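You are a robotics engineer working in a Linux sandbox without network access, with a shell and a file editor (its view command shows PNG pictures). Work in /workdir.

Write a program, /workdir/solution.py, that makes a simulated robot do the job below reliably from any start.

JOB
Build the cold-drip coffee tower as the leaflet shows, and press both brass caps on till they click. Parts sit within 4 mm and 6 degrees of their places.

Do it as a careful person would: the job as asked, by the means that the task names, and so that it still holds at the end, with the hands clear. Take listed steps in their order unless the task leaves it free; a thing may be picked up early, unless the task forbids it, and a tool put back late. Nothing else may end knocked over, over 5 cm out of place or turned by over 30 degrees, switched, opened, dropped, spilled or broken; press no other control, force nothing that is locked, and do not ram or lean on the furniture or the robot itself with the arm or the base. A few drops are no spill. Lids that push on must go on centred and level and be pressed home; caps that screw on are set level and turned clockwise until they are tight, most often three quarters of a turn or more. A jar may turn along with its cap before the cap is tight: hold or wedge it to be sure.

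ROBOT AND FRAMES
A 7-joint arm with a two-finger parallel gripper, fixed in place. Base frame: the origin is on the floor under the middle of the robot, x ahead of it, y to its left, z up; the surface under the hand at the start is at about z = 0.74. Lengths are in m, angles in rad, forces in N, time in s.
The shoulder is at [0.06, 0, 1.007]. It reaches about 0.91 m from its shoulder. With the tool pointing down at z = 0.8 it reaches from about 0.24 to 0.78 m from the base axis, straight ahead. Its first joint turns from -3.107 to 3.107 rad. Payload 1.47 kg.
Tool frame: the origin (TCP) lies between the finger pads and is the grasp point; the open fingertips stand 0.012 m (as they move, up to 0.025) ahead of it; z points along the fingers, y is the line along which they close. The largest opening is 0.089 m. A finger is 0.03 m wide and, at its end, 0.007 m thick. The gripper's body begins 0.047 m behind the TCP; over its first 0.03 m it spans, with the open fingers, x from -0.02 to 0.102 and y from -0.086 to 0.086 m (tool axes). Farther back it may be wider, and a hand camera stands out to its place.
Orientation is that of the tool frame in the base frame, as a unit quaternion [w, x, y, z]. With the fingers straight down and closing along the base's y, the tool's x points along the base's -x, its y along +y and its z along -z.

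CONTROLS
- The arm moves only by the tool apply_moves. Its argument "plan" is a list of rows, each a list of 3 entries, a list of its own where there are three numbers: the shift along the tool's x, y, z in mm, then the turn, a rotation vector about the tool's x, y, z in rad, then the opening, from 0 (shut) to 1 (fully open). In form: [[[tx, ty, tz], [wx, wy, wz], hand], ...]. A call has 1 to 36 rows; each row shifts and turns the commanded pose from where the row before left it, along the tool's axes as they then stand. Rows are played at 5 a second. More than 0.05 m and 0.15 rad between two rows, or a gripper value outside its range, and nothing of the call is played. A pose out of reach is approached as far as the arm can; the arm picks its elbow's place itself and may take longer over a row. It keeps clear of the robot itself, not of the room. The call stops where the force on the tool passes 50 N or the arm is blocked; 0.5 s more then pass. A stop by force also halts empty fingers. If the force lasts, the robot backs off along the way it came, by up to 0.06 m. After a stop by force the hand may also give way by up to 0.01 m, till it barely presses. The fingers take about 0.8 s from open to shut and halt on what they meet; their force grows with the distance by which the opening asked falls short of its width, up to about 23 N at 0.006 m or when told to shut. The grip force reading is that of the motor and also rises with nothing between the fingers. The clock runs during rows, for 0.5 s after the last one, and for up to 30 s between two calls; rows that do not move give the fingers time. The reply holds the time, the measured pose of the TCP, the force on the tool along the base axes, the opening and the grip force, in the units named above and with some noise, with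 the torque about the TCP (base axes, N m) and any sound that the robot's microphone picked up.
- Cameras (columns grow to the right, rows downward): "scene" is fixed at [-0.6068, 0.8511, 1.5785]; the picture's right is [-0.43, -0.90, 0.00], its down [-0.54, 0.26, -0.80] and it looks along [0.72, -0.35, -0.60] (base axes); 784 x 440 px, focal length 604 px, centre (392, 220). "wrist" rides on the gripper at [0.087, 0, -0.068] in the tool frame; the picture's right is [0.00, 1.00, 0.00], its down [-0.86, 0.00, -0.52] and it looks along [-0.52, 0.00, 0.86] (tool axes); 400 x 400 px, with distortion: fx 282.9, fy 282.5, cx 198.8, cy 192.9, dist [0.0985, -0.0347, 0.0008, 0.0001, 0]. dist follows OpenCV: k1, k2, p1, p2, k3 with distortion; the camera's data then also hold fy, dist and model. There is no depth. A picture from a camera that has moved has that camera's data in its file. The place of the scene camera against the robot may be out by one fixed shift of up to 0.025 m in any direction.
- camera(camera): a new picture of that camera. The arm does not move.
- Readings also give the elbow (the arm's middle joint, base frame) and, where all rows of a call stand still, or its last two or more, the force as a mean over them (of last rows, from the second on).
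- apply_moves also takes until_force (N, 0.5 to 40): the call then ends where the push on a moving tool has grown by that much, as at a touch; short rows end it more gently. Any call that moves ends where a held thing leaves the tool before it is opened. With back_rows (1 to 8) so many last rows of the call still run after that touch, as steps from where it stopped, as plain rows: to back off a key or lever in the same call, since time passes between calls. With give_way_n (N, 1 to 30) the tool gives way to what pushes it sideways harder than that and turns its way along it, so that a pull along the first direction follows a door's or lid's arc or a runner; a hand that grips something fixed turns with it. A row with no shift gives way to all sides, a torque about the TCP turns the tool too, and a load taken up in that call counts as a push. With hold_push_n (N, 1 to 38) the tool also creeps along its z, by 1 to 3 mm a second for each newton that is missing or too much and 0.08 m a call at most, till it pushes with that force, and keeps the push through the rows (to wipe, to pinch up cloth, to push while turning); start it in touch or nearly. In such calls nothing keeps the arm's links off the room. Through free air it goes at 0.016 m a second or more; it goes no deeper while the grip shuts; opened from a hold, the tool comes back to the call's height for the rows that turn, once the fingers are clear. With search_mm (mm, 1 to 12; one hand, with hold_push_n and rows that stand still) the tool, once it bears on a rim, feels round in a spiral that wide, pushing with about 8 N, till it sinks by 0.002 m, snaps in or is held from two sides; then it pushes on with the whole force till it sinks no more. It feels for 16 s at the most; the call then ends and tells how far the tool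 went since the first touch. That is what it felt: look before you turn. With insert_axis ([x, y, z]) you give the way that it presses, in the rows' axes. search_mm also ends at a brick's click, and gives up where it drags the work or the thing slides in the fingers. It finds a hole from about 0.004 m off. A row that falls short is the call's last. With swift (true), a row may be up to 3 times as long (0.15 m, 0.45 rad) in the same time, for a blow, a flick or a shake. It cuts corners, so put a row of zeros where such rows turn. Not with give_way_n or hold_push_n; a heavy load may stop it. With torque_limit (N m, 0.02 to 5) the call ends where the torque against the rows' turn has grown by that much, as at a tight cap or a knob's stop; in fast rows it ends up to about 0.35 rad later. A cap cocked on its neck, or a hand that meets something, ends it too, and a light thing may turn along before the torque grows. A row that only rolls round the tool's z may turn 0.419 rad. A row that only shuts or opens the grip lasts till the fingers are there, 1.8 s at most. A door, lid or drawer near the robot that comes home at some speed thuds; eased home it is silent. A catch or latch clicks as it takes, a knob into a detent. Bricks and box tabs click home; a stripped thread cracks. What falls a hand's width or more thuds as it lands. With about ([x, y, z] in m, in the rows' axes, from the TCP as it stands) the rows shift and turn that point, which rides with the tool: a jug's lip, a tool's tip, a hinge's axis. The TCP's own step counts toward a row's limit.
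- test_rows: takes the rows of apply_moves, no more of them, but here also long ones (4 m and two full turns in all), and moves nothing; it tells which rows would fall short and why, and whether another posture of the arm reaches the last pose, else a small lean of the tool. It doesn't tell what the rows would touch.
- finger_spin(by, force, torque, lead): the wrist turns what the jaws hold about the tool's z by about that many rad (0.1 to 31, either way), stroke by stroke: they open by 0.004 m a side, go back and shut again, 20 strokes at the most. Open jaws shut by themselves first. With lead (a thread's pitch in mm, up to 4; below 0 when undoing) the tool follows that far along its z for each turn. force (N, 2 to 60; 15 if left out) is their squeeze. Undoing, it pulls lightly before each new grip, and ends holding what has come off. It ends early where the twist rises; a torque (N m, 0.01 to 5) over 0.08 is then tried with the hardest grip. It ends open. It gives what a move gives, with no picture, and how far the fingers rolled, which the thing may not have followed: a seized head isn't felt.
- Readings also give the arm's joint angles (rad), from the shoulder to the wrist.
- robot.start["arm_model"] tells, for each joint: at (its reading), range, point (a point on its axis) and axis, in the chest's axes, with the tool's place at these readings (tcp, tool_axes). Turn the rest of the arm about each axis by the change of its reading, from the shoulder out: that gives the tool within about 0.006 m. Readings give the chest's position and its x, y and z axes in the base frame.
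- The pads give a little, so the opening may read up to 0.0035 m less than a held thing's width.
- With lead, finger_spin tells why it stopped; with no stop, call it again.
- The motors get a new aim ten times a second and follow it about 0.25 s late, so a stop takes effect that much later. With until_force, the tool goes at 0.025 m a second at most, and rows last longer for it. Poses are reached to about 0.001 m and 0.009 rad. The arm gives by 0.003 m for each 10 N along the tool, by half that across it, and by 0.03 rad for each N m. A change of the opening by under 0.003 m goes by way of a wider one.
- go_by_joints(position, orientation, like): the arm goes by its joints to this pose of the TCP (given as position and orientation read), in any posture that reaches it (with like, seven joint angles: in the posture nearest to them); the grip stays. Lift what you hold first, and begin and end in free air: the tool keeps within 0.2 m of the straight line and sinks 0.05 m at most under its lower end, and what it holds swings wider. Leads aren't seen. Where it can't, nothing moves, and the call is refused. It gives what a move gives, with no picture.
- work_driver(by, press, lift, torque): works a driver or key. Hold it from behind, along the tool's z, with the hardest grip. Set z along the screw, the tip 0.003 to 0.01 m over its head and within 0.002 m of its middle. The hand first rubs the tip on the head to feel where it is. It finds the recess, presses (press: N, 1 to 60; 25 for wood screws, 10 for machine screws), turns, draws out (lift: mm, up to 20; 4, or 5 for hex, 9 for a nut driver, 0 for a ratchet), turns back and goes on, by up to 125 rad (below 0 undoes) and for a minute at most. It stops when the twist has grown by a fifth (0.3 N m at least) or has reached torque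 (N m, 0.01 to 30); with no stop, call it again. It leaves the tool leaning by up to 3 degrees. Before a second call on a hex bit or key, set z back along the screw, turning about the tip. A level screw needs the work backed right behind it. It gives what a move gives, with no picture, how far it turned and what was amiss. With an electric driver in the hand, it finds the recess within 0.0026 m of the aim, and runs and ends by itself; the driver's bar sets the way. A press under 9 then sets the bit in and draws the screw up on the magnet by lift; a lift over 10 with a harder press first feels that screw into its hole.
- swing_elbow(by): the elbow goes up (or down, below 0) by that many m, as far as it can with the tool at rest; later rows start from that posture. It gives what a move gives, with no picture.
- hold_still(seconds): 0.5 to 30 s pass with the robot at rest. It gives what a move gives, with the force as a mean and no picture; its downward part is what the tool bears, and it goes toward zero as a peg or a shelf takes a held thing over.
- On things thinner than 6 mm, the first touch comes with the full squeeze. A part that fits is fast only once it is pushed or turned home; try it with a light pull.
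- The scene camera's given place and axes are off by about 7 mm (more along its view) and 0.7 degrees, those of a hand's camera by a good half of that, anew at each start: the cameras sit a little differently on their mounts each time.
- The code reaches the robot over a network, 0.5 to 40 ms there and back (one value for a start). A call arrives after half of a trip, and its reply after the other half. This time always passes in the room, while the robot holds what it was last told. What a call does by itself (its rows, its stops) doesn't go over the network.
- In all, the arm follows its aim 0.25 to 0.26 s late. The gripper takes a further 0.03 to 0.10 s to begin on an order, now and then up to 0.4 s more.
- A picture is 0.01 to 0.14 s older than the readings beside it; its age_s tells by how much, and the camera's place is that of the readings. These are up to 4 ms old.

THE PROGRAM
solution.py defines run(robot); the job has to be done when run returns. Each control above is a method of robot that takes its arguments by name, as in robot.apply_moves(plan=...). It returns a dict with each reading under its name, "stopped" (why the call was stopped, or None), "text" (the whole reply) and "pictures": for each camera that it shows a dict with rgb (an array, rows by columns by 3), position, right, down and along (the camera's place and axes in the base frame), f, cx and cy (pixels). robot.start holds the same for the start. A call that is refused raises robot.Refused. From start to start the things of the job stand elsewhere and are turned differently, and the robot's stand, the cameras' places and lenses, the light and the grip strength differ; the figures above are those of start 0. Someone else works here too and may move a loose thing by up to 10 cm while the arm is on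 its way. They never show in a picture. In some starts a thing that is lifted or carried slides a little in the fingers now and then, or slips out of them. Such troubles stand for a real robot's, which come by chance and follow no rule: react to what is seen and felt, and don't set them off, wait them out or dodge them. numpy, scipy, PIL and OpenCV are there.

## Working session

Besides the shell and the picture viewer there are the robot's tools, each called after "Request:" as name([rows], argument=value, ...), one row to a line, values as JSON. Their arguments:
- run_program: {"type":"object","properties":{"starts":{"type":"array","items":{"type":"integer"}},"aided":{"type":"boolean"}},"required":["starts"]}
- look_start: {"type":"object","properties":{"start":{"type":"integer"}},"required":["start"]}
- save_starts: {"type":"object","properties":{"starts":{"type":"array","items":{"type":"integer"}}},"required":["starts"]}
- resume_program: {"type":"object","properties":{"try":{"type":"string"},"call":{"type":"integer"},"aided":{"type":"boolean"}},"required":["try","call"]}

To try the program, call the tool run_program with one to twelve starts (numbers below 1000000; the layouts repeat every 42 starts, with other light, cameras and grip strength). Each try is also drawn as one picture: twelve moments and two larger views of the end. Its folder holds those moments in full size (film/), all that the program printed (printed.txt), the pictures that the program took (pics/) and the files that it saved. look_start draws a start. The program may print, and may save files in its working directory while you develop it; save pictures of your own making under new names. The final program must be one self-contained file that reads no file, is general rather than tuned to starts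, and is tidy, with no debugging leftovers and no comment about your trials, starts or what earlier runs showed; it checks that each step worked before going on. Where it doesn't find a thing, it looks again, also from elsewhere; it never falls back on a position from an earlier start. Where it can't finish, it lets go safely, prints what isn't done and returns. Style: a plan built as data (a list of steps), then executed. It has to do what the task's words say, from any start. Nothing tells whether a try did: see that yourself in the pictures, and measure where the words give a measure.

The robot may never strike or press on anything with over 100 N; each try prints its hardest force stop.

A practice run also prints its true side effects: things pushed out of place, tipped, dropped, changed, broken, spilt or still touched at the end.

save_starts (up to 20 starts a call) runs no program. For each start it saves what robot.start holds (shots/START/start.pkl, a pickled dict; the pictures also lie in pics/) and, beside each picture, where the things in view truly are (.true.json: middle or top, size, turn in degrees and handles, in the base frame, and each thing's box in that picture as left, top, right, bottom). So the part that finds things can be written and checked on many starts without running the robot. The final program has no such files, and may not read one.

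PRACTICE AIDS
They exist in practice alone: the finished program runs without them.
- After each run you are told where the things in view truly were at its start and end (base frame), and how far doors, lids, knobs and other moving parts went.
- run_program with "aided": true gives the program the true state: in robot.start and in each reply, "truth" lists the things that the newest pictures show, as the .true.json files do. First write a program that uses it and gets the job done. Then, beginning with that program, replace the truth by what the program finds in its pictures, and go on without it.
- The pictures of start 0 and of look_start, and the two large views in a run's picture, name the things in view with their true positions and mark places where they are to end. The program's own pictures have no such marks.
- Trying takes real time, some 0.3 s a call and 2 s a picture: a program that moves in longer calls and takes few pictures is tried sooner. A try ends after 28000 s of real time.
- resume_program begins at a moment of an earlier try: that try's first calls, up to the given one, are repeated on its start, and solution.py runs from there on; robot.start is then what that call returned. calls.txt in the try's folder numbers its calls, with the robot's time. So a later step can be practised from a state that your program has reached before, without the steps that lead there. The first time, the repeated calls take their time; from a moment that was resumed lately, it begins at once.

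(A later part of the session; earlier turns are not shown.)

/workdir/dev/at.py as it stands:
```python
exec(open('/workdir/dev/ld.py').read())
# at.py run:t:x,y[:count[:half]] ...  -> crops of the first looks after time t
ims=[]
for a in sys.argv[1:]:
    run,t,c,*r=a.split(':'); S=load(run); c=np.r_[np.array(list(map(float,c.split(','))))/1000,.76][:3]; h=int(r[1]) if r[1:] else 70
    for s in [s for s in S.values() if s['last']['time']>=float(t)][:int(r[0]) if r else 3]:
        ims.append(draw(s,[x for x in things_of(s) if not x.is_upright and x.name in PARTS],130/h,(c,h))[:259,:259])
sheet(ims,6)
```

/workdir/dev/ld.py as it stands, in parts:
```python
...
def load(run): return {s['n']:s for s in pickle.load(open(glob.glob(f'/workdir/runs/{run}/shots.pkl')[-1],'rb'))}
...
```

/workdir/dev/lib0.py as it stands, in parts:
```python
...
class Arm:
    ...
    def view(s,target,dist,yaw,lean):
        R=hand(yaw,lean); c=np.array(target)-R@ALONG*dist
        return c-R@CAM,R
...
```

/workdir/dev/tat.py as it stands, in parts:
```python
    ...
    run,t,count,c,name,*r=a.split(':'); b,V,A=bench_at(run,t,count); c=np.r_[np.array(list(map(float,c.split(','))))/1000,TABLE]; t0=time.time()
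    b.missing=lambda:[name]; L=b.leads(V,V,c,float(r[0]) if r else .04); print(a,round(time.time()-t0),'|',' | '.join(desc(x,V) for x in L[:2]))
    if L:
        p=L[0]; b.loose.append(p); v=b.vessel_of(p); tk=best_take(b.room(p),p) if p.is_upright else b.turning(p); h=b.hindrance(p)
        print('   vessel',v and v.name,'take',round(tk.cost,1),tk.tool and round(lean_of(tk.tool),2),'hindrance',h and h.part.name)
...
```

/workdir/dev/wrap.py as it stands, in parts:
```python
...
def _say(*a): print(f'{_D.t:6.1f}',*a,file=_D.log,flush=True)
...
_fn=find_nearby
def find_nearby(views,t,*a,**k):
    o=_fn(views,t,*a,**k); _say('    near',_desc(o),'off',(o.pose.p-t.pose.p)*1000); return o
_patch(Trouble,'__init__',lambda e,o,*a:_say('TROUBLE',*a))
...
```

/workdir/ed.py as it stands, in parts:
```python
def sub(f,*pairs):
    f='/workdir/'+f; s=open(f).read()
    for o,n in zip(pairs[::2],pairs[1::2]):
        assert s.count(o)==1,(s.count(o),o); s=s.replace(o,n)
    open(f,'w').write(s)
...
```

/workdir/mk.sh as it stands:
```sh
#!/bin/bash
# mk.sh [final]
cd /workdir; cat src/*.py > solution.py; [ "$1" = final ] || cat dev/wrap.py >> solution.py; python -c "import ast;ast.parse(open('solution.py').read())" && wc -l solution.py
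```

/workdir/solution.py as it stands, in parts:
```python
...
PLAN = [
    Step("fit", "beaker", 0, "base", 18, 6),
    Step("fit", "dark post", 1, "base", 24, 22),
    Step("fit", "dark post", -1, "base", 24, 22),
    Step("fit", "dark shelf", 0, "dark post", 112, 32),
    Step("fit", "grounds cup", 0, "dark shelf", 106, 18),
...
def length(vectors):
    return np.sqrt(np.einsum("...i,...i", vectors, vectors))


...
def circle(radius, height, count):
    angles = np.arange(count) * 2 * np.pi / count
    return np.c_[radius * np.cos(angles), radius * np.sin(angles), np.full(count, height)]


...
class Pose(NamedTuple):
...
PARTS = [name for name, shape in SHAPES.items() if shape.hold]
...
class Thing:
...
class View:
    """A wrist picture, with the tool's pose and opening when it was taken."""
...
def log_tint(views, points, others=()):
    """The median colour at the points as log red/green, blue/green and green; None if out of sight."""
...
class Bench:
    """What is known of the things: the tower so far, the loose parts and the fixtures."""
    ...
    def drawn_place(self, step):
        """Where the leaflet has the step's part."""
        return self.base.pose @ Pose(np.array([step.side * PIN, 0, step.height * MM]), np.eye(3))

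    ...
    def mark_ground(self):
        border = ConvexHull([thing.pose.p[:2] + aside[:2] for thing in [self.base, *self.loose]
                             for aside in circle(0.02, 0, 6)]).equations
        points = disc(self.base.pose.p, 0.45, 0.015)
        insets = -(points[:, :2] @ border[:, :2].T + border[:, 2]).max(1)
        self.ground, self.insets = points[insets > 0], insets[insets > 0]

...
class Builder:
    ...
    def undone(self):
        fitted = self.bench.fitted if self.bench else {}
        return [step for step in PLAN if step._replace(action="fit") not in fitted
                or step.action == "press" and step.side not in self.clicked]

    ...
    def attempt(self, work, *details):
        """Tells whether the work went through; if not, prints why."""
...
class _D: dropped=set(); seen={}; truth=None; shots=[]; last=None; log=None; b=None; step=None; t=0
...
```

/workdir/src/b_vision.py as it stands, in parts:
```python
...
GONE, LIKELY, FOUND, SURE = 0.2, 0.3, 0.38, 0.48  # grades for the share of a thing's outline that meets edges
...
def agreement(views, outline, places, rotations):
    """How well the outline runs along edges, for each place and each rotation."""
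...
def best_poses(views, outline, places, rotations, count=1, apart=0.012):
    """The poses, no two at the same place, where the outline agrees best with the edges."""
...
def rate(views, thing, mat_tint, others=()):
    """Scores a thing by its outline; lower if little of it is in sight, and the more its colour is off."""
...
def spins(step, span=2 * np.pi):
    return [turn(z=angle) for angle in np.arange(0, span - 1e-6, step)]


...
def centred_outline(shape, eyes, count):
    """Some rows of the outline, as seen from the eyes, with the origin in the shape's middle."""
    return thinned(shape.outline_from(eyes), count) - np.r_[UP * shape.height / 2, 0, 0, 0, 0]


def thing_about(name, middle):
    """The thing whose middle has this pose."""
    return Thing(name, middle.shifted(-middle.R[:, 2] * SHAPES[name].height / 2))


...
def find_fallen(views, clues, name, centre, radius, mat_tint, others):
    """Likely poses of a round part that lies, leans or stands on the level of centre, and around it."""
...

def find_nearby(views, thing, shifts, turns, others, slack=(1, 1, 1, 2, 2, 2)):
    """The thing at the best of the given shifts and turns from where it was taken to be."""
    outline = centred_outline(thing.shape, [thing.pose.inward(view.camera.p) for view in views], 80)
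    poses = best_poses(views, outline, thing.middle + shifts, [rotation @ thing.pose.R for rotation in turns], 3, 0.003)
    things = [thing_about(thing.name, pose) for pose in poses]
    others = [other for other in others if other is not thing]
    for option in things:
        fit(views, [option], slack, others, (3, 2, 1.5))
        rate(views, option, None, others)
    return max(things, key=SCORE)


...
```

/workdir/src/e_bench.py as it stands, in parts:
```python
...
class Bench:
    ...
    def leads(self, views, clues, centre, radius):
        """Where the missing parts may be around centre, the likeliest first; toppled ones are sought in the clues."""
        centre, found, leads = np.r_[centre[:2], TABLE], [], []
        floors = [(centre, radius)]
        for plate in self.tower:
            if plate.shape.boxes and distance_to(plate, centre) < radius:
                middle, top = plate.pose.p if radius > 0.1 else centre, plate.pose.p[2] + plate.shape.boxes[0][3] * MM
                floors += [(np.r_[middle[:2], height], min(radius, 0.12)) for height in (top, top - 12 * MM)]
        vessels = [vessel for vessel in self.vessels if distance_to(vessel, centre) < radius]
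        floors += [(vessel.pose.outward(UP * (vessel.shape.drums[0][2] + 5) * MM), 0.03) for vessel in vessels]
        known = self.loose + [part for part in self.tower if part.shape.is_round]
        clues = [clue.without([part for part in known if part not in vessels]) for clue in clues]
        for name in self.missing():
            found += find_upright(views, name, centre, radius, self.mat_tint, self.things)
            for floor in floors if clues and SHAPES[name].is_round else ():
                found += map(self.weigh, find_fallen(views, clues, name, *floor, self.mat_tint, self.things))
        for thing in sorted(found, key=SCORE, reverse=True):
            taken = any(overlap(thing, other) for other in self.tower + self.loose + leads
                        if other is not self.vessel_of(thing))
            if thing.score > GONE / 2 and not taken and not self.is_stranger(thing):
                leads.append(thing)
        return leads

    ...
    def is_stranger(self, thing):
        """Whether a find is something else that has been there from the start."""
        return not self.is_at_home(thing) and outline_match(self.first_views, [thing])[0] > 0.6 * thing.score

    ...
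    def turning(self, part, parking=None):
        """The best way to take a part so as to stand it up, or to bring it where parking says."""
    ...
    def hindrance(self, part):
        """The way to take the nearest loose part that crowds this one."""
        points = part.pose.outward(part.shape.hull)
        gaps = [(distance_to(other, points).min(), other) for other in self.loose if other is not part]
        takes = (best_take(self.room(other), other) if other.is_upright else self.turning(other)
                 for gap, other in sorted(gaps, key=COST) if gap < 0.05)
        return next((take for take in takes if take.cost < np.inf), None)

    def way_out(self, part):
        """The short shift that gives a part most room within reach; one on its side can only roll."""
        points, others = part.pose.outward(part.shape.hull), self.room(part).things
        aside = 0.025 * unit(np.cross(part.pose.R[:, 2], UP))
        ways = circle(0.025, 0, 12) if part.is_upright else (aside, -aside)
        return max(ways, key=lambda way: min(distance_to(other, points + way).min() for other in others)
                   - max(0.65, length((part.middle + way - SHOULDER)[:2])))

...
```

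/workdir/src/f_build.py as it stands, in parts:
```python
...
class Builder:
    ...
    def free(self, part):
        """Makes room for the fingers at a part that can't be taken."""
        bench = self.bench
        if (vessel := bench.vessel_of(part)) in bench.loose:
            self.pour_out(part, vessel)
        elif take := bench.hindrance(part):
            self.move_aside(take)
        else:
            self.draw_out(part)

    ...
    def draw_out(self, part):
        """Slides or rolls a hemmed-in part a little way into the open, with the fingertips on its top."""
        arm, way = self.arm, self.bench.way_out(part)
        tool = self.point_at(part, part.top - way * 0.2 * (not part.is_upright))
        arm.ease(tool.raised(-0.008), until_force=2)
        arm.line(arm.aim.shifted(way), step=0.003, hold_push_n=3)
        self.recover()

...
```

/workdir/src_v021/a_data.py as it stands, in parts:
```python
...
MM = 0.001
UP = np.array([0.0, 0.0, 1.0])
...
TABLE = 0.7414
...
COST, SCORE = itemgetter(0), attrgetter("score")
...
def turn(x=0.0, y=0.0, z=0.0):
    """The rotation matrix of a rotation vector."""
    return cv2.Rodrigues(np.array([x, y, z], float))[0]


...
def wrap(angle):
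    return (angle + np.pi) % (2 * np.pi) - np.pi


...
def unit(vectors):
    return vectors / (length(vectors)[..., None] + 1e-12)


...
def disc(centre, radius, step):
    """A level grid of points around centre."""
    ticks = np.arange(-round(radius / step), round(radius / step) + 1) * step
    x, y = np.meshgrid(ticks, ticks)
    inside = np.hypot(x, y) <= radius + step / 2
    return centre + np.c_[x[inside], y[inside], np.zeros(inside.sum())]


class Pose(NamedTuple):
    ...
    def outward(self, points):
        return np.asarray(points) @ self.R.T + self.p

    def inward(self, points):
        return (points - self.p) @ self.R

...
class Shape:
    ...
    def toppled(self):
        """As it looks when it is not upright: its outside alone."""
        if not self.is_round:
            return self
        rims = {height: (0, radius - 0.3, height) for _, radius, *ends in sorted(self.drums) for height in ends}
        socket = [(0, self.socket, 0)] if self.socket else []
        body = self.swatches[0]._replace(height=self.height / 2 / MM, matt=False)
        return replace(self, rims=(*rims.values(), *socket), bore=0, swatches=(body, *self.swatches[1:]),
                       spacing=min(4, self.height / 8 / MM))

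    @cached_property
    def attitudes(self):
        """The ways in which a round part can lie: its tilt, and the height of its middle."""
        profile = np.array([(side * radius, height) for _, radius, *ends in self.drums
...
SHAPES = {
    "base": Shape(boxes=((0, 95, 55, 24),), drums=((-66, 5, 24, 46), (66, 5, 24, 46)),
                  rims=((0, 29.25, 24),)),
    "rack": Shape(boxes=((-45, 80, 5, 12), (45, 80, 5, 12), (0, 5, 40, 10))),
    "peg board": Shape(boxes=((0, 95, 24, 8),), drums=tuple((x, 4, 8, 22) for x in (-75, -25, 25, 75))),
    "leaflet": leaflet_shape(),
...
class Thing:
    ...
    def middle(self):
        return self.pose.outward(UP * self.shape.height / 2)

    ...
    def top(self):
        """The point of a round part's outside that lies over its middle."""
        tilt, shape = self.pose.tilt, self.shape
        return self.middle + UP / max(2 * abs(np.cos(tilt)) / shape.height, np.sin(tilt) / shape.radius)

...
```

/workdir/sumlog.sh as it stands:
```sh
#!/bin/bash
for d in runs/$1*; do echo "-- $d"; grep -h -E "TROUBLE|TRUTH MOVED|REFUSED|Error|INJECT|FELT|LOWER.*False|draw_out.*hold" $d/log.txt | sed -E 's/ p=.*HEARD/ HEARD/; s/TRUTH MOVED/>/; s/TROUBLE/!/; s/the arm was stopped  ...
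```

Request:
run_program(starts=[1040,1041,1042,1043,1044,1045], aided=true)

```text
start 1040: the program ran to its end; ended at 1050 s after 467 calls; force stops 0; side effects: none; picture: runs/022_start1040/film.png
truly, at the start (base frame, m): tower base middle [0.494, 0.521, 0.764], turned -45.0 degrees; coffee beaker middle [0.364, 0.359, 0.781], turned -11.0 degrees; dark post middle [0.595, 0.274, 0.809], turned -45.0 degrees; pale post middle [0.665, 0.345, 0.8], turned -45.0 degrees; dark post middle [0.63, 0.31, 0.809], turned -45.0 degrees; pale post middle [0.7, 0.381, 0.8], turned -45.0 degrees; dark shelf middle [0.324, 0.638, 0.759], turned -39.0 degrees; pale shelf middle [0.383, 0.709, 0.759], turned -39.0 degrees; grounds cup middle [0.298, 0.528, 0.769], turned -8.0 degrees; mesh filter middle [0.534, 0.181, 0.756], turned -147.0 degrees; drip ring middle [0.454, 0.285, 0.75], turned -77.0 degrees; brass dripper middle [0.478, 0.379, 0.76], turned -55.0 degrees; water flask middle [0.586, 0.394, 0.779], turned 138.0 degrees; flask lid middle [0.184, 0.587, 0.755], turned -53.0 degrees; brass cap middle [0.601, 0.203, 0.75], turned 179.0 degrees; brass cap middle [0.65, 0.477, 0.75], turned -4.0 degrees
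truly, at the end (base frame, m): tower base middle [0.494, 0.521, 0.764], turned -45.0 degrees; coffee beaker middle [0.495, 0.521, 0.798], turned 3.0 degrees; dark post middle [0.54, 0.474, 0.826], turned -11.0 degrees; pale post middle [0.448, 0.568, 0.916], turned -20.0 degrees; dark post middle [0.448, 0.568, 0.826], turned -10.0 degrees; pale post middle [0.54, 0.474, 0.916], turned -31.0 degrees; dark shelf middle [0.493, 0.521, 0.859], turned -45.0 degrees; pale shelf middle [0.494, 0.522, 0.951], turned -46.0 degrees; grounds cup middle [0.494, 0.522, 0.874], turned -14.0 degrees; drip ring middle [0.494, 0.521, 0.903], turned -62.0 degrees; brass dripper middle [0.493, 0.522, 0.955], turned 135.0 degrees; water flask middle [0.493, 0.522, 0.998], turned 2.0 degrees; flask lid middle [0.493, 0.523, 1.042], turned 20.0 degrees; brass cap middle [0.54, 0.474, 0.966], turned -177.0 degrees; brass cap middle [0.448, 0.568, 0.966], turned -64.0 degrees
t 1049.5 pics 136 cpu 428

start 1041: the program ran to its end; ended at 1036 s after 539 calls; force stops 0; side effects: none; picture: runs/022_start1041/film.png
truly, at the start (base frame, m): tower base middle [0.568, 0.112, 0.764], turned -73.0 degrees; coffee beaker middle [0.342, 0.275, 0.781], turned -92.0 degrees; dark post middle [0.476, -0.126, 0.809], turned -95.0 degrees; pale post middle [0.576, -0.134, 0.8], turned -95.0 degrees; dark post middle [0.526, -0.13, 0.809], turned -95.0 degrees; pale post middle [0.626, -0.138, 0.8], turned -95.0 degrees; dark shelf middle [0.485, 0.319, 0.759], turned -93.0 degrees; pale shelf middle [0.599, 0.322, 0.759], turned 64.0 degrees; grounds cup middle [0.326, 0.119, 0.769], turned -54.0 degrees; mesh filter middle [0.52, -0.051, 0.756], turned -21.0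 degrees; drip ring middle [0.427, -0.053, 0.75], turned -175.0 degrees; brass dripper middle [0.348, -0.192, 0.759], turned -144.0 degrees; water flask middle [0.599, -0.043, 0.779], turned -96.0 degrees; flask lid middle [0.382, 0.379, 0.755], turned 34.0 degrees; brass cap middle [0.405, 0.165, 0.75], turned -59.0 degrees; brass cap middle [0.451, 0.018, 0.75], turned -18.0 degrees
truly, at the end (base frame, m): tower base middle [0.568, 0.112, 0.764], turned -73.0 degrees; coffee beaker middle [0.569, 0.113, 0.799], turned -95.0 degrees; dark post middle [0.548, 0.175, 0.826], turned -58.0 degrees; pale post middle [0.548, 0.175, 0.916], turned -107.0 degrees; dark post middle [0.587, 0.049, 0.826], turned -28.0 degrees; pale post middle [0.587, 0.049, 0.916], turned -178.0 degrees; dark shelf middle [0.568, 0.112, 0.859], turned 107.0 degrees; pale shelf middle [0.621, 0.33, 0.775], turned 45.0 degrees; grounds cup middle [0.568, 0.112, 0.874], turned -67.0 degrees; mesh filter middle [0.567, 0.112, 0.885], turned 108.0 degrees; drip ring middle [0.568, 0.112, 0.903], turned -149.0 degrees; brass dripper middle [0.348, -0.192, 0.759], turned -144.0 degrees; water flask middle [0.599, -0.043, 0.779], turned -96.0 degrees; flask lid middle [0.382, 0.379, 0.755], turned 34.0 degrees; brass cap middle [0.405, 0.165, 0.75], turned -59.0 degrees; brass cap middle [0.451, 0.018, 0.75], turned -18.0 degrees
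not done: fit pale shelf
t 1036.0 pics 209 cpu 160

start 1042: the program ran to its end; ended at 1054 s after 493 calls; force stops 0; side effects: none; picture: runs/022_start1042/film.png
truly, at the start (base frame, m): tower base middle [0.372, -0.33, 0.764], turned -33.0 degrees; coffee beaker middle [0.391, -0.079, 0.781], turned -134.0 degrees; dark post middle [0.192, -0.467, 0.809], turned -132.0 degrees; pale post middle [0.266, -0.534, 0.8], turned -132.0 degrees; dark post middle [0.229, -0.5, 0.809], turned -132.0 degrees; pale post middle [0.303, -0.568, 0.8], turned -132.0 degrees; dark shelf middle [0.455, -0.168, 0.759], turned -130.0 degrees; pale shelf middle [0.525, -0.228, 0.759], turned -130.0 degrees; grounds cup middle [0.328, -0.142, 0.769], turned -133.0 degrees; mesh filter middle [0.257, -0.174, 0.756], turned -36.0 degrees; drip ring middle [0.205, -0.247, 0.75], turned -176.0 degrees; brass dripper middle [0.282, -0.413, 0.76], turned -178.0 degrees; water flask middle [0.35, -0.636, 0.777], turned -98.0 degrees; flask lid middle [0.547, -0.059, 0.755], turned -131.0 degrees; brass cap middle [0.198, -0.355, 0.75], turned -94.0 degrees; brass cap middle [0.146, -0.343, 0.75], turned 15.0 degrees
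truly, at the end (base frame, m): tower base middle [0.372, -0.33, 0.764], turned -33.0 degrees; coffee beaker middle [0.373, -0.331, 0.798], turned -167.0 degrees; dark post middle [0.428, -0.366, 0.826], turned -145.0 degrees; pale post middle [0.317, -0.295, 0.916], turned -115.0 degrees; dark post middle [0.317, -0.295, 0.826], turned -115.0 degrees; pale post middle [0.428, -0.366, 0.916], turned -101.0 degrees; dark shelf middle [0.372, -0.33, 0.859], turned 147.0 degrees; pale shelf middle [0.372, -0.33, 0.951], turned -33.0 degrees; grounds cup middle [0.372, -0.33, 0.874], turned -145.0 degrees; mesh filter middle [0.372, -0.331, 0.885], turned 3.0 degrees; drip ring middle [0.373, -0.331, 0.903], turned 131.0 degrees; brass dripper middle [0.373, -0.33, 0.955], turned 143.0 degrees; water flask middle [0.373, -0.33, 0.998], turned -95.0 degrees; flask lid middle [0.374, -0.331, 1.042], turned -74.0 degrees; brass cap middle [0.428, -0.366, 0.966], turned -47.0 degrees; brass cap middle [0.317, -0.295, 0.966], turned 32.0 degrees
t 1053.5 pics 142 cpu 409

start 1043: the program ran to its end; ended at 820 s after 393 calls; force stops 0; side effects: none; picture: runs/022_start1043/film.png
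truly, at the start (base frame, m): tower base middle [0.551, -0.017, 0.764], turned -164.0 degrees; coffee beaker middle [0.355, 0.198, 0.781], turned -165.0 degrees; dark post middle [0.438, -0.247, 0.809], turned -85.0 degrees; pale post middle [0.538, -0.238, 0.8], turned -85.0 degrees; dark post middle [0.488, -0.243, 0.809], turned -85.0 degrees; pale post middle [0.588, -0.234, 0.8], turned -85.0 degrees; dark shelf middle [0.52, 0.194, 0.759], turned -106.0 degrees; pale shelf middle [0.614, 0.238, 0.759], turned -85.0 degrees; grounds cup middle [0.342, 0.067, 0.769], turned 174.0 degrees; mesh filter middle [0.499, -0.166, 0.756], turned -95.0 degrees; drip ring middle [0.292, -0.07, 0.75], turned -111.0 degrees; brass dripper middle [0.693, -0.256, 0.758], turned 87.0 degrees; water flask middle [0.616, -0.156, 0.779], turned 70.0 degrees; flask lid middle [0.36, 0.289, 0.755], turned 90.0 degrees; brass cap middle [0.386, -0.211, 0.75], turned -22.0 degrees; brass cap middle [0.372, -0.042, 0.75], turned -36.0 degrees
truly, at the end (base frame, m): tower base middle [0.551, -0.017, 0.764], turned -164.0 degrees; coffee beaker middle [0.552, -0.017, 0.798], turned 161.0 degrees; dark post middle [0.487, -0.035, 0.826], turned -69.0 degrees; pale post middle [0.488, -0.035, 0.916], turned 123.0 degrees; dark post middle [0.614, 0.001, 0.826], turned -89.0 degrees; pale post middle [0.614, 0.001, 0.916], turned -59.0 degrees; dark shelf middle [0.55, -0.018, 0.859], turned -164.0 degrees; pale shelf middle [0.55, -0.018, 0.951], turned 16.0 degrees; grounds cup middle [0.551, -0.018, 0.874], turned 160.0 degrees; mesh filter middle [0.551, -0.019, 0.885], turned 1.0 degrees; drip ring middle [0.551, -0.018, 0.903], turned -95.0 degrees; brass dripper middle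 [0.55, -0.019, 0.955], turned -106.0 degrees; water flask middle [0.55, -0.018, 0.998], turned -164.0 degrees; flask lid middle [0.55, -0.018, 1.042], turned 116.0 degrees; brass cap middle [0.615, 0.001, 0.966], turned 34.0 degrees; brass cap middle [0.488, -0.035, 0.966], turned -100.0 degrees
t 820.2 pics 107 cpu 458

start 1044: the program ran to its end; ended at 764 s after 392 calls; force stops 0; side effects: none; picture: runs/022_start1044/film.png
truly, at the start (base frame, m): tower base middle [0.362, 0.429, 0.764], turned -36.0 degrees; coffee beaker middle [0.099, 0.441, 0.781], turned -44.0 degrees; dark post middle [0.415, 0.217, 0.809], turned -51.0 degrees; pale post middle [0.493, 0.28, 0.8], turned -51.0 degrees; dark post middle [0.454, 0.248, 0.809], turned -51.0 degrees; pale post middle [0.532, 0.311, 0.8], turned -51.0 degrees; dark shelf middle [0.157, 0.537, 0.759], turned -52.0 degrees; pale shelf middle [0.23, 0.593, 0.759], turned -52.0 degrees; grounds cup middle [0.17, 0.4, 0.769], turned -46.0 degrees; mesh filter middle [0.37, 0.161, 0.756], turned 6.0 degrees; drip ring middle [0.22, 0.315, 0.75], turned 74.0 degrees; brass dripper middle [0.514, 0.448, 0.76], turned 140.0 degrees; water flask middle [0.467, 0.505, 0.779], turned -54.0 degrees; flask lid middle [0.026, 0.494, 0.755], turned 13.0 degrees; brass cap middle [0.549, 0.37, 0.75], turned 118.0 degrees; brass cap middle [0.317, 0.308, 0.75], turned 126.0 degrees
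truly, at the end (base frame, m): tower base middle [0.362, 0.429, 0.764], turned -36.0 degrees; coffee beaker middle [0.361, 0.429, 0.798], turned -70.0 degrees; dark post middle [0.309, 0.468, 0.826], turned -16.0 degrees; pale post middle [0.309, 0.468, 0.916], turned -17.0 degrees; dark post middle [0.415, 0.389, 0.826], turned -37.0 degrees; pale post middle [0.415, 0.389, 0.916], turned -67.0 degrees; dark shelf middle [0.362, 0.428, 0.859], turned 144.0 degrees; pale shelf middle [0.361, 0.428, 0.951], turned 144.0 degrees; grounds cup middle [0.361, 0.428, 0.874], turned -67.0 degrees; drip ring middle [0.361, 0.428, 0.903], turned 67.0 degrees; brass dripper middle [0.361, 0.428, 0.955], turned 34.0 degrees; water flask middle [0.362, 0.428, 0.998], turned -50.0 degrees; flask lid middle [0.362, 0.429, 1.042], turned 61.0 degrees; brass cap middle [0.309, 0.468, 0.966], turned 91.0 degrees; brass cap middle [0.415, 0.389, 0.966], turned -59.0 degrees
t 763.7 pics 104 cpu 167

start 1045: the program ran to its end; ended at 627 s after 347 calls; force stops 0; side effects: none; picture: runs/022_start1045/film.png
truly, at the start (base frame, m): tower base middle [0.386, 0.458, 0.764], turned 33.0 degrees; coffee beaker middle [0.095, 0.452, 0.781], turned -40.0 degrees; dark post middle [0.484, 0.23, 0.809], turned -45.0 degrees; pale post middle [0.555, 0.301, 0.8], turned -45.0 degrees; dark post middle [0.52, 0.265, 0.809], turned -45.0 degrees; pale post middle [0.59, 0.336, 0.8], turned -45.0 degrees; dark shelf middle [0.208, 0.596, 0.759], turned -61.0 degrees; pale shelf middle [0.27, 0.629, 0.759], turned 119.0 degrees; grounds cup middle [0.187, 0.433, 0.769], turned -57.0 degrees; mesh filter middle [0.425, 0.094, 0.756], turned -164.0 degrees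; drip ring middle [0.262, 0.317, 0.75], turned 54.0 degrees; brass dripper middle [0.356, 0.217, 0.76], turned -4.0 degrees; water flask middle [0.529, 0.415, 0.779], turned 45.0 degrees; flask lid middle [0.05, 0.526, 0.755], turned -45.0 degrees; brass cap middle [0.383, 0.309, 0.75], turned 89.0 degrees; brass cap middle [0.481, 0.33, 0.75], turned 74.0 degrees
truly, at the end (base frame, m): tower base middle [0.386, 0.458, 0.764], turned 33.0 degrees; coffee beaker middle [0.387, 0.458, 0.798], turned -77.0 degrees; dark post middle [0.331, 0.422, 0.826], turned -22.0 degrees; pale post middle [0.441, 0.495, 0.916], turned -52.0 degrees; dark post middle [0.441, 0.494, 0.826], turned 28.0 degrees; pale post middle [0.331, 0.422, 0.916], turned -102.0 degrees; dark shelf middle [0.386, 0.458, 0.859], turned 34.0 degrees; pale shelf middle [0.386, 0.457, 0.951], turned 33.0 degrees; grounds cup middle [0.386, 0.458, 0.874], turned -74.0 degrees; drip ring middle [0.386, 0.458, 0.903], turned 18.0 degrees; brass dripper middle [0.386, 0.458, 0.955], turned 9.0 degrees; water flask middle [0.386, 0.459, 0.998], turned 179.0 degrees; flask lid middle [0.386, 0.459, 1.042], turned 19.0 degrees; brass cap middle [0.441, 0.495, 0.966], turned 80.0 degrees; brass cap middle [0.331, 0.422, 0.966], turned 117.0 degrees
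t 626.9 pics 90 cpu 107
```

```bash
cd /workdir; ./sumlog.sh 022 10; grep -h UNTWIST runs/022*/log.txt | sed -E 's/\.[0-9]?( |\])/\1/g; s/ +/ /g' | cut -c1-130 | head -20; grep -E "pale shelf" runs/022_start1041/log.txt | grep -v "==" | sed -E 's/ +/ /g' | head -24 | cut -c1-150
```

```text
-- runs/022_start1040
677 INJECT dripper 6 18
967 INJECT flask lid 8 22
-- runs/022_start1041
238 ! the mesh filter has slipped off the pads
351 INJECT pale post 4 18
488 INJECT pale shelf 6 17
657 ! no pale shelf is in sight
-- runs/022_start1042
228 INJECT mesh filter 8 15
572 INJECT pale shelf 2 26
696 INJECT dripper 4 18
-- runs/022_start1043
284 INJECT pale post 6 12
-- runs/022_start1044
171 INJECT dark shelf 6 36
461 INJECT brass cap 11 27
566 ! the tower is not as it was
-- runs/022_start1045
349 INJECT pale shelf 11 24
434 INJECT brass cap 1 21
 394 UNTWIST [-7 2 5 11 -1 17 0] [-7 2 5 11 -1 17 0] [ 542 -195 1170] None swing_elbow
 430 UNTWIST [-10 4 11 11 -4 18 2] [-9 3 9 11 -3 17 1] [ 563 -133 1170] None swing_elbow
 931 UNTWIST [-5 2 -7 11 1 17 -1] [-5 2 -7 11 1 17 -1] [ 316 -451 1170 ] None swing_elbow
 524 UNTWIST [ 2 2 2 11 -0 17 0] [ 2 2 2 11 -0 17 0] [ 532 215 1170] None swing_elbow
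 611 UNTWIST [-10 -4 19 11 3 18 -2] [12 2 0 11 -0 17 0] [ 212 497 1170] None go_by_joints
 63.0 pale shelf s=0.94 at [599. 321.5 759.5] tilt 0.0 dT=[ 0. -0.5 0.5] tiltT=0
 473.7 TAKE pale shelf cost 2.4/0.3 [-18. 0. 23.6] [0. 0.] lean -0.00 w 68 spare 82 yaw -2.6
 480.3 fit sight pale shelf moved [ 0.2 0.1 -0. ] [-0. 0.1 0.1] s=0.95/0.89 tilt 0.0 dT=[ 0.3 -0.4 0.5] tiltT=0
 484.4 fit sight pale shelf moved [-0.2 -0.1 -0. ] [ 0.1 0. -0. ] s=0.93/1.77 tilt 0.1 dT=[ 0.1 -0.5 0.5] tiltT=0
 488.4 INJECT pale shelf 6 17
 508.0 LEAD r=0.04 c=4 pale shelf s=0.18 at [567.6 240.6 753.9] tilt 15.1 dT=[-53.4 -89.4 -21.1] tiltT=86
 508.0 LEAD r=0.25 c=0 pale shelf s=0.26 at [829. 183.2 760.2] tilt 10.7 dT=[ 208. -146.8 -14.8] tiltT=86
 573.8 LEAD r=0.2 c=3 pale shelf s=0.17 at [547.1 329.7 751. ] tilt 5.8 dT=[-73.9 -0.3 -24. ] tiltT=86
 584.8 LEAD r=0.2 c=3 pale shelf s=0.35 at [706.1 517.1 764.7] tilt 24.4 dT=[ 85.1 187.1 -10.3] tiltT=86
 595.7 LEAD r=0.2 c=3 pale shelf s=0.31 at [741.7 107. 746.6] tilt 11.8 dT=[ 120.7 -223. -28.4] tiltT=86
 606.7 LEAD r=0.2 c=3 pale shelf s=0.37 at [746.3 -80.9 750.9] tilt 8.3 dT=[ 125.3 -410.9 -24.1] tiltT=86
 628.5 LEAD r=0.2 c=3 pale shelf s=0.58 at [ 535.8 -128. 739.6] tilt 7.1 dT=[ -85.2 -458. -35.4] tiltT=86
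 657.2 LEAD r=0.2 c=3 pale shelf s=0.20 at [506.2 560.2 754. ] tilt 9.3 dT=[-114.8 230.2 -21. ] tiltT=86
 657.2 TROUBLE no pale shelf is in sight
 671.6 LEAD r=0.25 c=0 pale shelf s=0.15 at [352. 591.4 750.7] tilt 7.4 dT=[-269. 261.4 -24.3] tiltT=86
 758.3 LEAD r=0.2 c=3 pale shelf s=0.43 at [740.5 105.6 746.5] tilt 25.1 dT=[ 119.5 -224.4 -28.5] tiltT=86
 758.3 LEAD r=0.2 c=3 pale shelf s=0.37 at [738.2 198.8 747.8] tilt 25.6 dT=[ 117.2 -131.2 -27.2] tiltT=86
 779.1 LEAD r=0.2 c=3 pale shelf s=0.42 at [746.2 -79.7 749.1] tilt 10.3 dT=[ 125.2 -409.7 -25.9] tiltT=86
 779.1 LEAD r=0.2 c=3 pale shelf s=0.40 at [744.1 -27.8 758.1] tilt 25.9 dT=[ 123.1 -357.8 -16.9] tiltT=86
 789.0 LEAD r=0.04 c=3 pale shelf s=0.40 at [746.6 -80.5 750.2] tilt 12.2 dT=[ 125.6 -410.5 -24.8] tiltT=86
 798.8 LEAD r=0.04 c=3 pale shelf s=0.39 at [743.3 -10.9 748.7] tilt 24.6 dT=[ 122.3 -340.9 -26.3] tiltT=86
 820.3 LEAD r=0.2 c=3 pale shelf s=0.50 at [ 568. -134.7 743.7] tilt 8.7 dT=[ -53. -464.7 -31.3] tiltT=86
 847.6 TROUBLE no pale shelf is in sight
 861.9 LEAD r=0.25 c=0 pale shelf s=0.14 at [461.1 704.5 752.9] tilt 9.0 dT=[-159.9 374.5 -22.1] tiltT=86
```

```bash
cd /workdir; grep -A4 "INJECT pale shelf" runs/022_start1041/log.txt | cut -c1-150; python dev/at.py 022_start1041:495:621,330:6:80;
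```

```text
 488.4 INJECT pale shelf 6 17
 492.9 #247 go_over<travel<seat_held n=17 p=[ 600.1  263.3 1036.1] err=[ 38.3 133.7  23.5] 28.6d F=[ 0.1  0.  -0.1] w=0.2/0  the held thing left the t
 492.9 TROUBLE the arm was stopped on its way: the held thing left the tool
 495.5 #249 rise<recover<attempt n=5 p=[ 599.5  263.1 1075.6] err=[-0.6 -0.1 -0.5] 0.0d F=[-0.1 -0.8 -0.4] w=0.2/0    
 497.2 #250 recover<attempt<build n=2 p=[ 599.5  263.2 1075.6] err=[-0.4  0.  -0.4] 0.0d F=[-0.1 -0.1  0. ] w=89.1/89    
```

View /workdir/v/a.png

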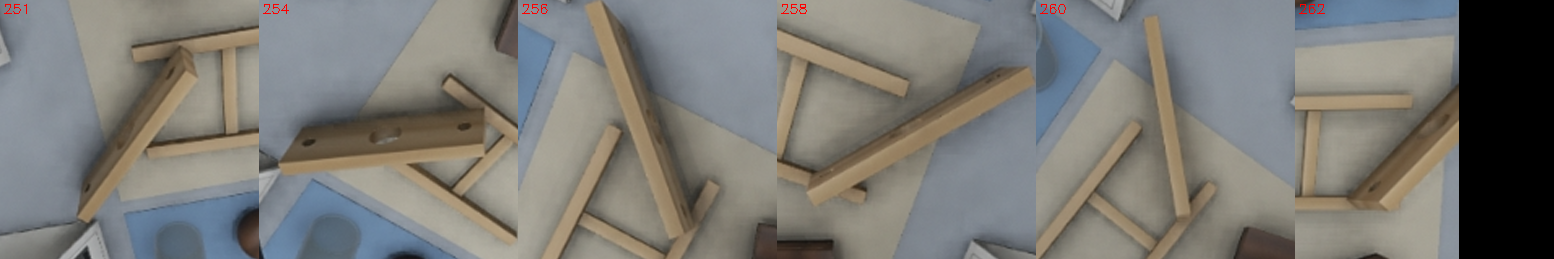

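```bash
cd /workdir; export OMP_NUM_THREADS=1 OPENBLAS_NUM_THREADS=1; python - <<'E'
from ed import *
sub('src/a_data.py','''        if not self.is_round:
            return self
        rims = {height: (0, radius - 0.3, height) for _, radius, *ends in sorted(self.drums) for height in ends}
        socket = [(0, self.socket, 0)] if self.socket else []
        body = self.swatches[0]._replace(height=self.height / 2 / MM, matt=False)
''','''        body = self.swatches[0]._replace(height=self.height / 2 / MM, matt=False)
        if not self.is_round:
            underside, holes = (*self.boxes[0][:3], 0.6), [(x, radius, 0) for x, radius, _ in self.rims]
            return replace(self, boxes=(*self.boxes, underside), rims=(*self.rims, *holes), swatches=(body,))
        rims = {height: (0, radius - 0.3, height) for _, radius, *ends in sorted(self.drums) for height in ends}
        socket = [(0, self.socket, 0)] if self.socket else []
''','''        """The point of a round part's outside that lies over its middle."""
        tilt, shape = self.pose.tilt, self.shape
''','''        """The point of a part's outside that lies over its middle, or on a plate beside its hole."""
        tilt, shape, axes = self.pose.tilt, self.shape, self.pose.R
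        if not shape.is_round:
            beside = self.middle - np.copysign(0.03, axes[:, 0] @ self.middle) * axes[:, 0]
            return beside + UP / 2 / max(abs(axes[2, 2]) / shape.height, abs(axes[2, 1]) / (shape.hold.width * MM))
''')
sub('src/b_vision.py','''def find_nearby(''','''def find_propped(views, clues, name, centre, radius, mat_tint, others):
    """Likely poses of a plate that is propped up or stands on an edge, on the level of centre and around it."""
    shape, things = SHAPES[name].toppled, []
    shifts = np.array(list(itertools.product(range(-24, 25, 8), range(-9, 10, 3), range(-6, 16, 3)))) * MM
    wobbles = [turn(z=yaw) @ turn(y=pitch) @ turn(x=roll) for yaw in (-0.04, 0, 0.04)
               for pitch in np.linspace(-0.15, 0.15, 7) for roll in (-0.15, 0, 0.15)]
    for attitude in [turn(x=roll) for roll in (0.6, 1.05, 1.5)] + [turn(y=pitch) for pitch in (0, 0.3, 0.6)]:
        height = shape.height / 2 * attitude[2, 2] - (shape.hull @ attitude[2]).min() + 3 * MM
        outline = centred_outline(shape, [0.4 * attitude[2]], 40)
        places, rotations = disc(centre + UP * height, radius + 0.03, 4 * MM), [spin @ attitude for spin in spins(0.08)]
        found = [(-agreement([clue], outline, rough.p[None], rough.R[None]).item(), rough)
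                 for clue in clues for rough in best_poses([clue], outline, places, rotations, 2, 0.04)]
        for _, rough in sorted(found, key=COST)[:4]:
            spin = rough.R @ attitude.T
            eyes = [thing_about(name, rough).pose.inward(view.camera.p) for view in views]
            pose = best_poses(views, centred_outline(shape, eyes, 80), rough.p + shifts @ spin.T,
                              [spin @ wobble @ attitude for wobble in wobbles])[0]
            along = np.outer(np.arange(-0.04, 0.04, MM), pose.R[:, 0])
            thing = find_nearby(views, thing_about(name, pose), along, [np.eye(3)], others, (4, 4, 4, 5, 5, 5))
            things.append(rate(views, thing, mat_tint, others))
    return things


def find_nearby(''')
sub('src/e_bench.py','''            for floor in floors if clues and SHAPES[name].is_round else ():
                found += map(self.weigh, find_fallen(views, clues, name, *floor, self.mat_tint, self.things))
''','''            find = find_fallen if SHAPES[name].is_round else find_propped
            for floor in floors if clues else ():
                found += map(self.weigh, find(views, clues, name, *floor, self.mat_tint, self.things))
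''','''            if thing.score > GONE / 2 and not taken and not self.is_stranger(thing):
''','''            sunk = thing.pose.outward(thing.shape.hull)[:, 2].min() < TABLE - 8 * MM
            if thing.score > GONE / 2 and not (taken or sunk or self.is_stranger(thing)):
''','''        """The short shift that gives a part most room within reach; one on its side can only roll."""
''','''        """The short shift that gives a part most room within reach; a toppled one can only roll or fall flat."""
''','''        aside = 0.025 * unit(np.cross(part.pose.R[:, 2], UP))
''','''        aside = 0.025 * unit(np.cross(part.pose.R[:, 2 if part.shape.is_round else 0], UP))
''')
sub('src/f_build.py','''        elif take := bench.hindrance(part):
''','''        elif (part.shape.is_round or part.is_upright) and (take := bench.hindrance(part)):
''','''"""Slides or rolls a hemmed-in part a little way into the open, with the fingertips on its top."""''','''"""Slides, rolls or tips a part a little way into the open, with the fingertips on its top."""''')
sub('dev/tat.py',"if p.is_upright else b.turning(p)","if p.is_upright or not p.shape.is_round else b.turning(p)")
sub('dev/wrap.py',"o=_fn(views,t,*a,**k); _say(","o=_fn(views,t,*a,**k); _sys._getframe(1).f_code.co_name=='find_on_seat' and _say(")
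E
./mk.sh; python dev/tat.py '022_start1041:495:4:600,263:pale shelf' '022_start1041:495:4:620,320:pale shelf' '022_start1041:509:8:568,112:pale shelf:0.5' '021_start1036:230:4:200,610:dark shelf'
```

```text
2084 solution.py
022_start1041:495:4:600,263:pale shelf 12 | pale shelf s=0.83/2.4 [621. 331. 775.] tilt 86
   vessel None take inf None hindrance None
022_start1041:495:4:620,320:pale shelf 11 | pale shelf s=0.58/2.0 [620. 333. 776.] tilt 88 | pale shelf s=0.27/2.3 [659. 375. 783.] tilt 79
   vessel None take inf None hindrance None
022_start1041:509:8:568,112:pale shelf:0.5 328 | 
021_start1036:230:4:200,610:dark shelf 34 | dark shelf s=0.89/3.1 [166. 666. 754.] tilt 15 | dark shelf s=0.40/3.1 [194. 623. 755.] tilt 14
   vessel None take 0.8 -0.01 hindrance None
```

```bash
cd /workdir; export OMP_NUM_THREADS=1 OPENBLAS_NUM_THREADS=1; grep " look " runs/022_start1041/log.txt | awk '$1>505 && $1<560' | cut -c1-80; sed -i 's/L=b.leads(V,V,c,/L=b.leads(V,b.changes(V) if r and float(r[0])>.4 else V,c,/' dev/tat.py; python dev/tat.py '022_start1041:509:8:568,112:pale shelf:0.5'
```

```text
 508.0 #258 look look_from<look_about<take_stock
 514.0 #260 look look_from<look_round<take_stock
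 517.1 #262 look look_from<look_round<take_stock
 520.8 #264 look look_from<look_round<take_stock
 526.4 #266 look look_from<look_round<take_stock
 528.4 #268 look look_from<look_round<take_stock
 531.0 #270 look look_from<look_round<take_stock
 534.0 #272 look look_from<look_round<take_stock
 537.4 #274 look look_from<look_round<take_stock
 544.4 #276 look look_from<look_about<look_everywhere
 548.2 #278 look look_from<look_about<look_everywhere
 552.0 #280 look look_from<look_about<look_everywhere
 555.2 #282 look look_from<look_about<look_everywhere
 559.0 #284 look look_from<look_about<look_everywhere
022_start1041:509:8:568,112:pale shelf:0.5 312 | pale shelf s=0.88/1.3 [620. 330. 775.] tilt 85
   vessel None take inf None hindrance None
```

```bash
cd /workdir; cat > dev/resume.py <<'E'

def _resumed(self):
    run,t=_RESUME; L=_pk.load(open(f'/workdir/runs/{run}/shots.pkl','rb')); f=[s for s in L if s['step']][0]; m=self.arm.mount; m.pose=Pose(*f['mount'][:2]); m.zoom=f['mount'][2]
    def tool_of(r):
        w,x,y,z=r['orientation']; return Pose(np.array(r['position']),Rotation.from_quat([x,y,z,w]).as_matrix())
    things_of=lambda s:[Thing(n,Pose(p,R)) for n,p,R,h in s['things']]
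    _D.shots+=[dict(s,n=-1000+s['n']) for s in L if not s['step'] or s is f]
    old=[View(s['pictures']['wrist'],tool_of(s['last']),s['last']['opening'],m) for s in L if not s['step']]
    A=[s for s in L if s['last']['time']>=t][0]; th=things_of(f); b=self.bench=Bench(th[0]); b.loose=[x for x in th if x.name in PARTS]; b.mark_ground(); b.first_parts=b.loose; b.first_views=old[1:9]
    b.mat_tint=log_tint(old,th[0].pose.outward(np.vstack([circle(r,0,40) for r in (.115,.13,.145)])))
    th=things_of(A); b.base=th[0]; b.fixtures=[x for x in th[1:] if x.name not in PARTS]; b.loose=[x for x in th if x.name in PARTS]
    for st in PLAN:
        for x in b.loose[:]:
            if x.name==st.part and length(x.pose.p-b.drawn_place(st).p)<.006:
                b.fitted[st]=x; b.loose.remove(x)
                if st.part=='brass cap': self.clicked.add(st.side)
    _D.step=self.undone[0]; self.arm.jaws=self.arm.opening; self.attempt(self.recover)
Builder.survey=_resumed
E
cat > res.sh <<'E'
#!/bin/bash
cd /workdir; ./mk.sh; cat dev/resume.py >> solution.py; echo "_RESUME=('$1',$2)" >> solution.py; awk -v t=$2 '$2>=t-3 && $2<=t+3' runs/$1/calls.txt
E
chmod +x res.sh; ./res.sh 022_start1041 493
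```

```text
2084 solution.py
247 492.9 s apply_moves
248 494.0 s hold_still
249 495.5 s apply_moves
```

Request:
resume_program(try="022_start1041", call=247, aided=true)

```text
start 1041: the program ran to its end; ended at 804 s after 146 calls; force stops 0; side effects: none; picture: runs/023_start1041/film.png
truly, at the start (base frame, m): tower base middle [0.568, 0.112, 0.764], turned -73.0 degrees; coffee beaker middle [0.342, 0.275, 0.781], turned -92.0 degrees; dark post middle [0.476, -0.126, 0.809], turned -95.0 degrees; pale post middle [0.576, -0.134, 0.8], turned -95.0 degrees; dark post middle [0.526, -0.13, 0.809], turned -95.0 degrees; pale post middle [0.626, -0.138, 0.8], turned -95.0 degrees; dark shelf middle [0.485, 0.319, 0.759], turned -93.0 degrees; pale shelf middle [0.599, 0.322, 0.759], turned 64.0 degrees; grounds cup middle [0.326, 0.119, 0.769], turned -54.0 degrees; mesh filter middle [0.52, -0.051, 0.756], turned -21.0 degrees; drip ring middle [0.427, -0.053, 0.75], turned -175.0 degrees; brass dripper middle [0.348, -0.192, 0.759], turned -144.0 degrees; water flask middle [0.599, -0.043, 0.779], turned -96.0 degrees; flask lid middle [0.382, 0.379, 0.755], turned 34.0 degrees; brass cap middle [0.405, 0.165, 0.75], turned -59.0 degrees; brass cap middle [0.451, 0.018, 0.75], turned -18.0 degrees
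truly, at the end (base frame, m): tower base middle [0.568, 0.112, 0.764], turned -73.0 degrees; coffee beaker middle [0.569, 0.113, 0.798], turned -95.0 degrees; dark post middle [0.548, 0.175, 0.826], turned -58.0 degrees; pale post middle [0.549, 0.176, 0.916], turned -107.0 degrees; dark post middle [0.587, 0.049, 0.826], turned -28.0 degrees; pale post middle [0.587, 0.049, 0.916], turned -178.0 degrees; dark shelf middle [0.568, 0.112, 0.859], turned 107.0 degrees; pale shelf middle [0.567, 0.113, 0.951], turned -73.0 degrees; grounds cup middle [0.568, 0.112, 0.874], turned -67.0 degrees; mesh filter middle [0.567, 0.113, 0.885], turned 108.0 degrees; drip ring middle [0.568, 0.112, 0.903], turned -149.0 degrees; brass dripper middle [0.567, 0.112, 0.955], turned -165.0 degrees; water flask middle [0.568, 0.112, 0.998], turned 21.0 degrees; flask lid middle [0.569, 0.113, 1.042], turned 62.0 degrees; brass cap middle [0.549, 0.176, 0.966], turned -82.0 degrees; brass cap middle [0.587, 0.049, 0.966], turned 25.0 degrees
t 804.0 pics 51 cpu 81
```

```bash
cd /workdir; cat > short.sh <<'E'
#!/bin/bash
grep -h -E "INJECT|LEAD r=0.04 c=3|TAKE|TROUBLE|TRUTH MOVED|REFUSED|Error|pour_out<|draw_out<|FELT" runs/$1/log.txt | grep -v -E "s=0\.[12]" | sed -E 's/\[[-0-9. ]+\] \[[-0-9. ]+\] lean/lean/; s/ w [0-9]+ spare.*//; s/r=0.04 c=3 //; s/([0-9]{2})\.[0-9]?( |\])/\1\2/g; s/ +/ /g; s/<fit<attempt//; s/TRUTH MOVED/>/' | head -${2:-30} | cut -c1-140
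E
chmod +x short.sh; ./short.sh 023_start1041 8; grep -A1 "INJECT brass cap" runs/018_start1021/log.txt | tail -1 | cut -c1-60;  grep -A1 "INJECT dark post" runs/018_start1017/log.txt | cut -c1-60; ./res.sh 018_start1021 745
```

```text
 529 LEAD pale shelf s=0.83 at [621 330 774] tilt 94 dT=[ 0.1 0.2 -0.3] tiltT=86
 561 #19 draw_out<free<fit n=15 p=[603 305 830] err=[0.4 0.4 9.6] 0.5d F=[-0.6 -0.1 0.6] w=0.2/0 {'until_force': 2} stopped in row 12: TOUCH
 561 #20 > pale shelf to [604 354 757] tilt 10
 563 #20 draw_out<free<fit n=9 p=[584 323 828] err=[-0.9 0.4 -2.2] 0.5d F=[ 0.6 -0.1 -0.3] w=0.2/0 {'hold_push_n': 3} 
 567 #23 recover<draw_out<free n=2 p=[585 322 868] err=[-0. -0.3 -0.4] 0.1d F=[-0.1 0.2 0.2] w=88.9/89 
 603 LEAD pale shelf s=0.97 at [603 354 756] tilt 10 dT=[-0.5 0.4 -0.1] tiltT=10
 603 TAKE pale shelf cost 3.4/0.3 lean 0.02
 654 TAKE brass cap cost 0.3/0.0 lean -0.00
 744.5 #355 go_over<travel<seat_held n=19 p=[423.6 341.3 999
 469.4 INJECT dark post 5 17
 472.9 #181 go_over<travel<seat_held n=17 p=[365.1 482.1 947
2084 solution.py
355 744.5 s apply_moves
356 745.5 s hold_still
357 746.9 s apply_moves
```

Request:
resume_program(try="018_start1021", call=355, aided=true)

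```text
start 1021: the program ran to its end; ended at 1312 s after 216 calls; force stops 0; side effects: none; picture: runs/024_start1021/film.png
truly, at the start (base frame, m): tower base middle [0.328, 0.44, 0.764], turned -141.0 degrees; coffee beaker middle [0.121, 0.418, 0.781], turned 0.0 degrees; dark post middle [0.509, 0.216, 0.809], turned -46.0 degrees; pale post middle [0.582, 0.286, 0.8], turned -46.0 degrees; dark post middle [0.545, 0.251, 0.809], turned -46.0 degrees; pale post middle [0.618, 0.32, 0.8], turned -46.0 degrees; dark shelf middle [0.198, 0.572, 0.759], turned -70.0 degrees; pale shelf middle [0.27, 0.657, 0.757], turned 132.0 degrees; grounds cup middle [0.166, 0.333, 0.769], turned -136.0 degrees; mesh filter middle [0.259, 0.294, 0.756], turned 159.0 degrees; drip ring middle [0.331, 0.205, 0.75], turned 112.0 degrees; brass dripper middle [0.414, 0.371, 0.76], turned -52.0 degrees; water flask middle [0.42, 0.27, 0.779], turned -145.0 degrees; flask lid middle [0.045, 0.516, 0.755], turned 69.0 degrees; brass cap middle [0.395, 0.123, 0.75], turned -142.0 degrees; brass cap middle [0.464, 0.175, 0.75], turned -85.0 degrees
truly, at the end (base frame, m): tower base middle [0.328, 0.44, 0.764], turned -141.0 degrees; coffee beaker middle [0.328, 0.441, 0.798], turned -21.0 degrees; dark post middle [0.38, 0.481, 0.826], turned -7.0 degrees; pale post middle [0.38, 0.481, 0.916], turned -48.0 degrees; dark post middle [0.277, 0.399, 0.826], turned 33.0 degrees; pale post middle [0.277, 0.399, 0.916], turned -94.0 degrees; dark shelf middle [0.329, 0.441, 0.859], turned -142.0 degrees; pale shelf middle [0.329, 0.44, 0.951], turned -141.0 degrees; grounds cup middle [0.329, 0.44, 0.874], turned -156.0 degrees; drip ring middle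 [0.33, 0.44, 0.903], turned 131.0 degrees; brass dripper middle [0.329, 0.441, 0.955], turned 36.0 degrees; water flask middle [0.33, 0.441, 0.998], turned -130.0 degrees; flask lid middle [0.33, 0.441, 1.042], turned 108.0 degrees; brass cap middle [0.277, 0.399, 0.966], turned 151.0 degrees; brass cap middle [0.38, 0.481, 0.966], turned -97.0 degrees
t 1311.8 pics 83 cpu 336
```

```bash
cd /workdir; ./short.sh 024_start1021 40
```

```text
 834 LEAD brass cap s=0.60 at [427 264 769] tilt 0.8 dT=[-0.1 0.4 0.8] tiltT=0
 834 TAKE brass cap cost 0.4/0.0 lean -0.03
 880 TAKE water flask cost 4.5/0.7 lean -0.94
 904 #53 look pick<pour_out<free
 905 #54 pick<pour_out<free n=2 p=[423 277 872] err=[-0.6 0.4 0.7] 0.2d F=[0.2 0.1 0.1] w=69.9/70 
 908 #55 pick<pour_out<free n=12 p=[423 277 821] err=[-1.1 0.6 0.6] 0.3d F=[-0.2 0.4 -0.1] w=69.9/70 {'until_force': 4} 
 908 #56 look pick<pour_out<free
 909 #57 pick<pour_out<free n=3 p=[425 276 816] err=[0.4 0.1 0.2] 0.2d F=[-0.1 -0.1 0.4] w=69.9/70 {'until_force': 4} 
 911 #58 pick<pour_out<free n=2 p=[425 277 816] err=[0.3 0.3 0.5] 0.3d F=[ 0.1 -0. 0.1] w=58.0/0 
 911 #59 > brass cap to [428 264 804] tilt 1
 912 #59 pick<pour_out<free n=4 p=[425 276 851] err=[0.1 0. 0. ] 0.3d F=[-0.6 0.3 -0.8] w=58.0/0 
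 912 #60 > brass cap to [358 231 786] tilt 69
 918 #61 > brass cap to [268 240 753] tilt 90
 921 #61 pour_out<free<fit n=11 p=[322 236 796] err=[-0.6 0.6 1. ] 0.4d F=[-0.5 0.7 -1.3] w=58.0/0 
 924 #62 pour_out<free<fit n=15 p=[322 235 796] err=[-0.1 -0.6 0.5] 0.1d F=[ 0.5 0.5 -0.7] w=58.0/0 
 927 #63 pour_out<free<fit n=11 p=[323 236 825] err=[0.5 0.3 0.1] 0.2d F=[-1. 0.3 -1. ] w=58.0/0 
 938 #65 set_down<pour_out<free n=26 p=[426 277 817] err=[ 0.4 0.3 12] 0.1d F=[ 0.2 -0.3 -0.1] w=57.6/0 {'until_force': 3} stopped in row 23
 942 #69 look take_stock<pour_out<free
 974 LEAD water flask s=0.69 at [420 268 778] tilt 0.1 dT=[ 0.1 0.3 -0.5] tiltT=0
1060 LEAD brass cap s=0.30 at [199 642 752] tilt 82 dT=[-180 161 -213] tiltT=0
1081 LEAD brass cap s=0.31 at [618 318 748] tilt 0.0 dT=[350 78 -4.1] tiltT=90
1100 LEAD brass cap s=0.53 at [267 240 752] tilt 90 dT=[-0.3 0.3 -0.6] tiltT=90
1100 TAKE brass cap cost 1.4/0.0 lean -0.10
1190 LEAD brass cap s=0.87 at [397 173 750 ] tilt 0.1 dT=[-0.5 -0.4 0. ] tiltT=0
1190 TAKE brass cap cost 0.4/0.0 lean -0.00
1225 TAKE dripper cost 0.8/0.0 lean -0.00
1254 TAKE water flask cost 0.2/0.0 lean -0.00
1281 TAKE flask lid cost 1.2/0.0 lean 0.01
```

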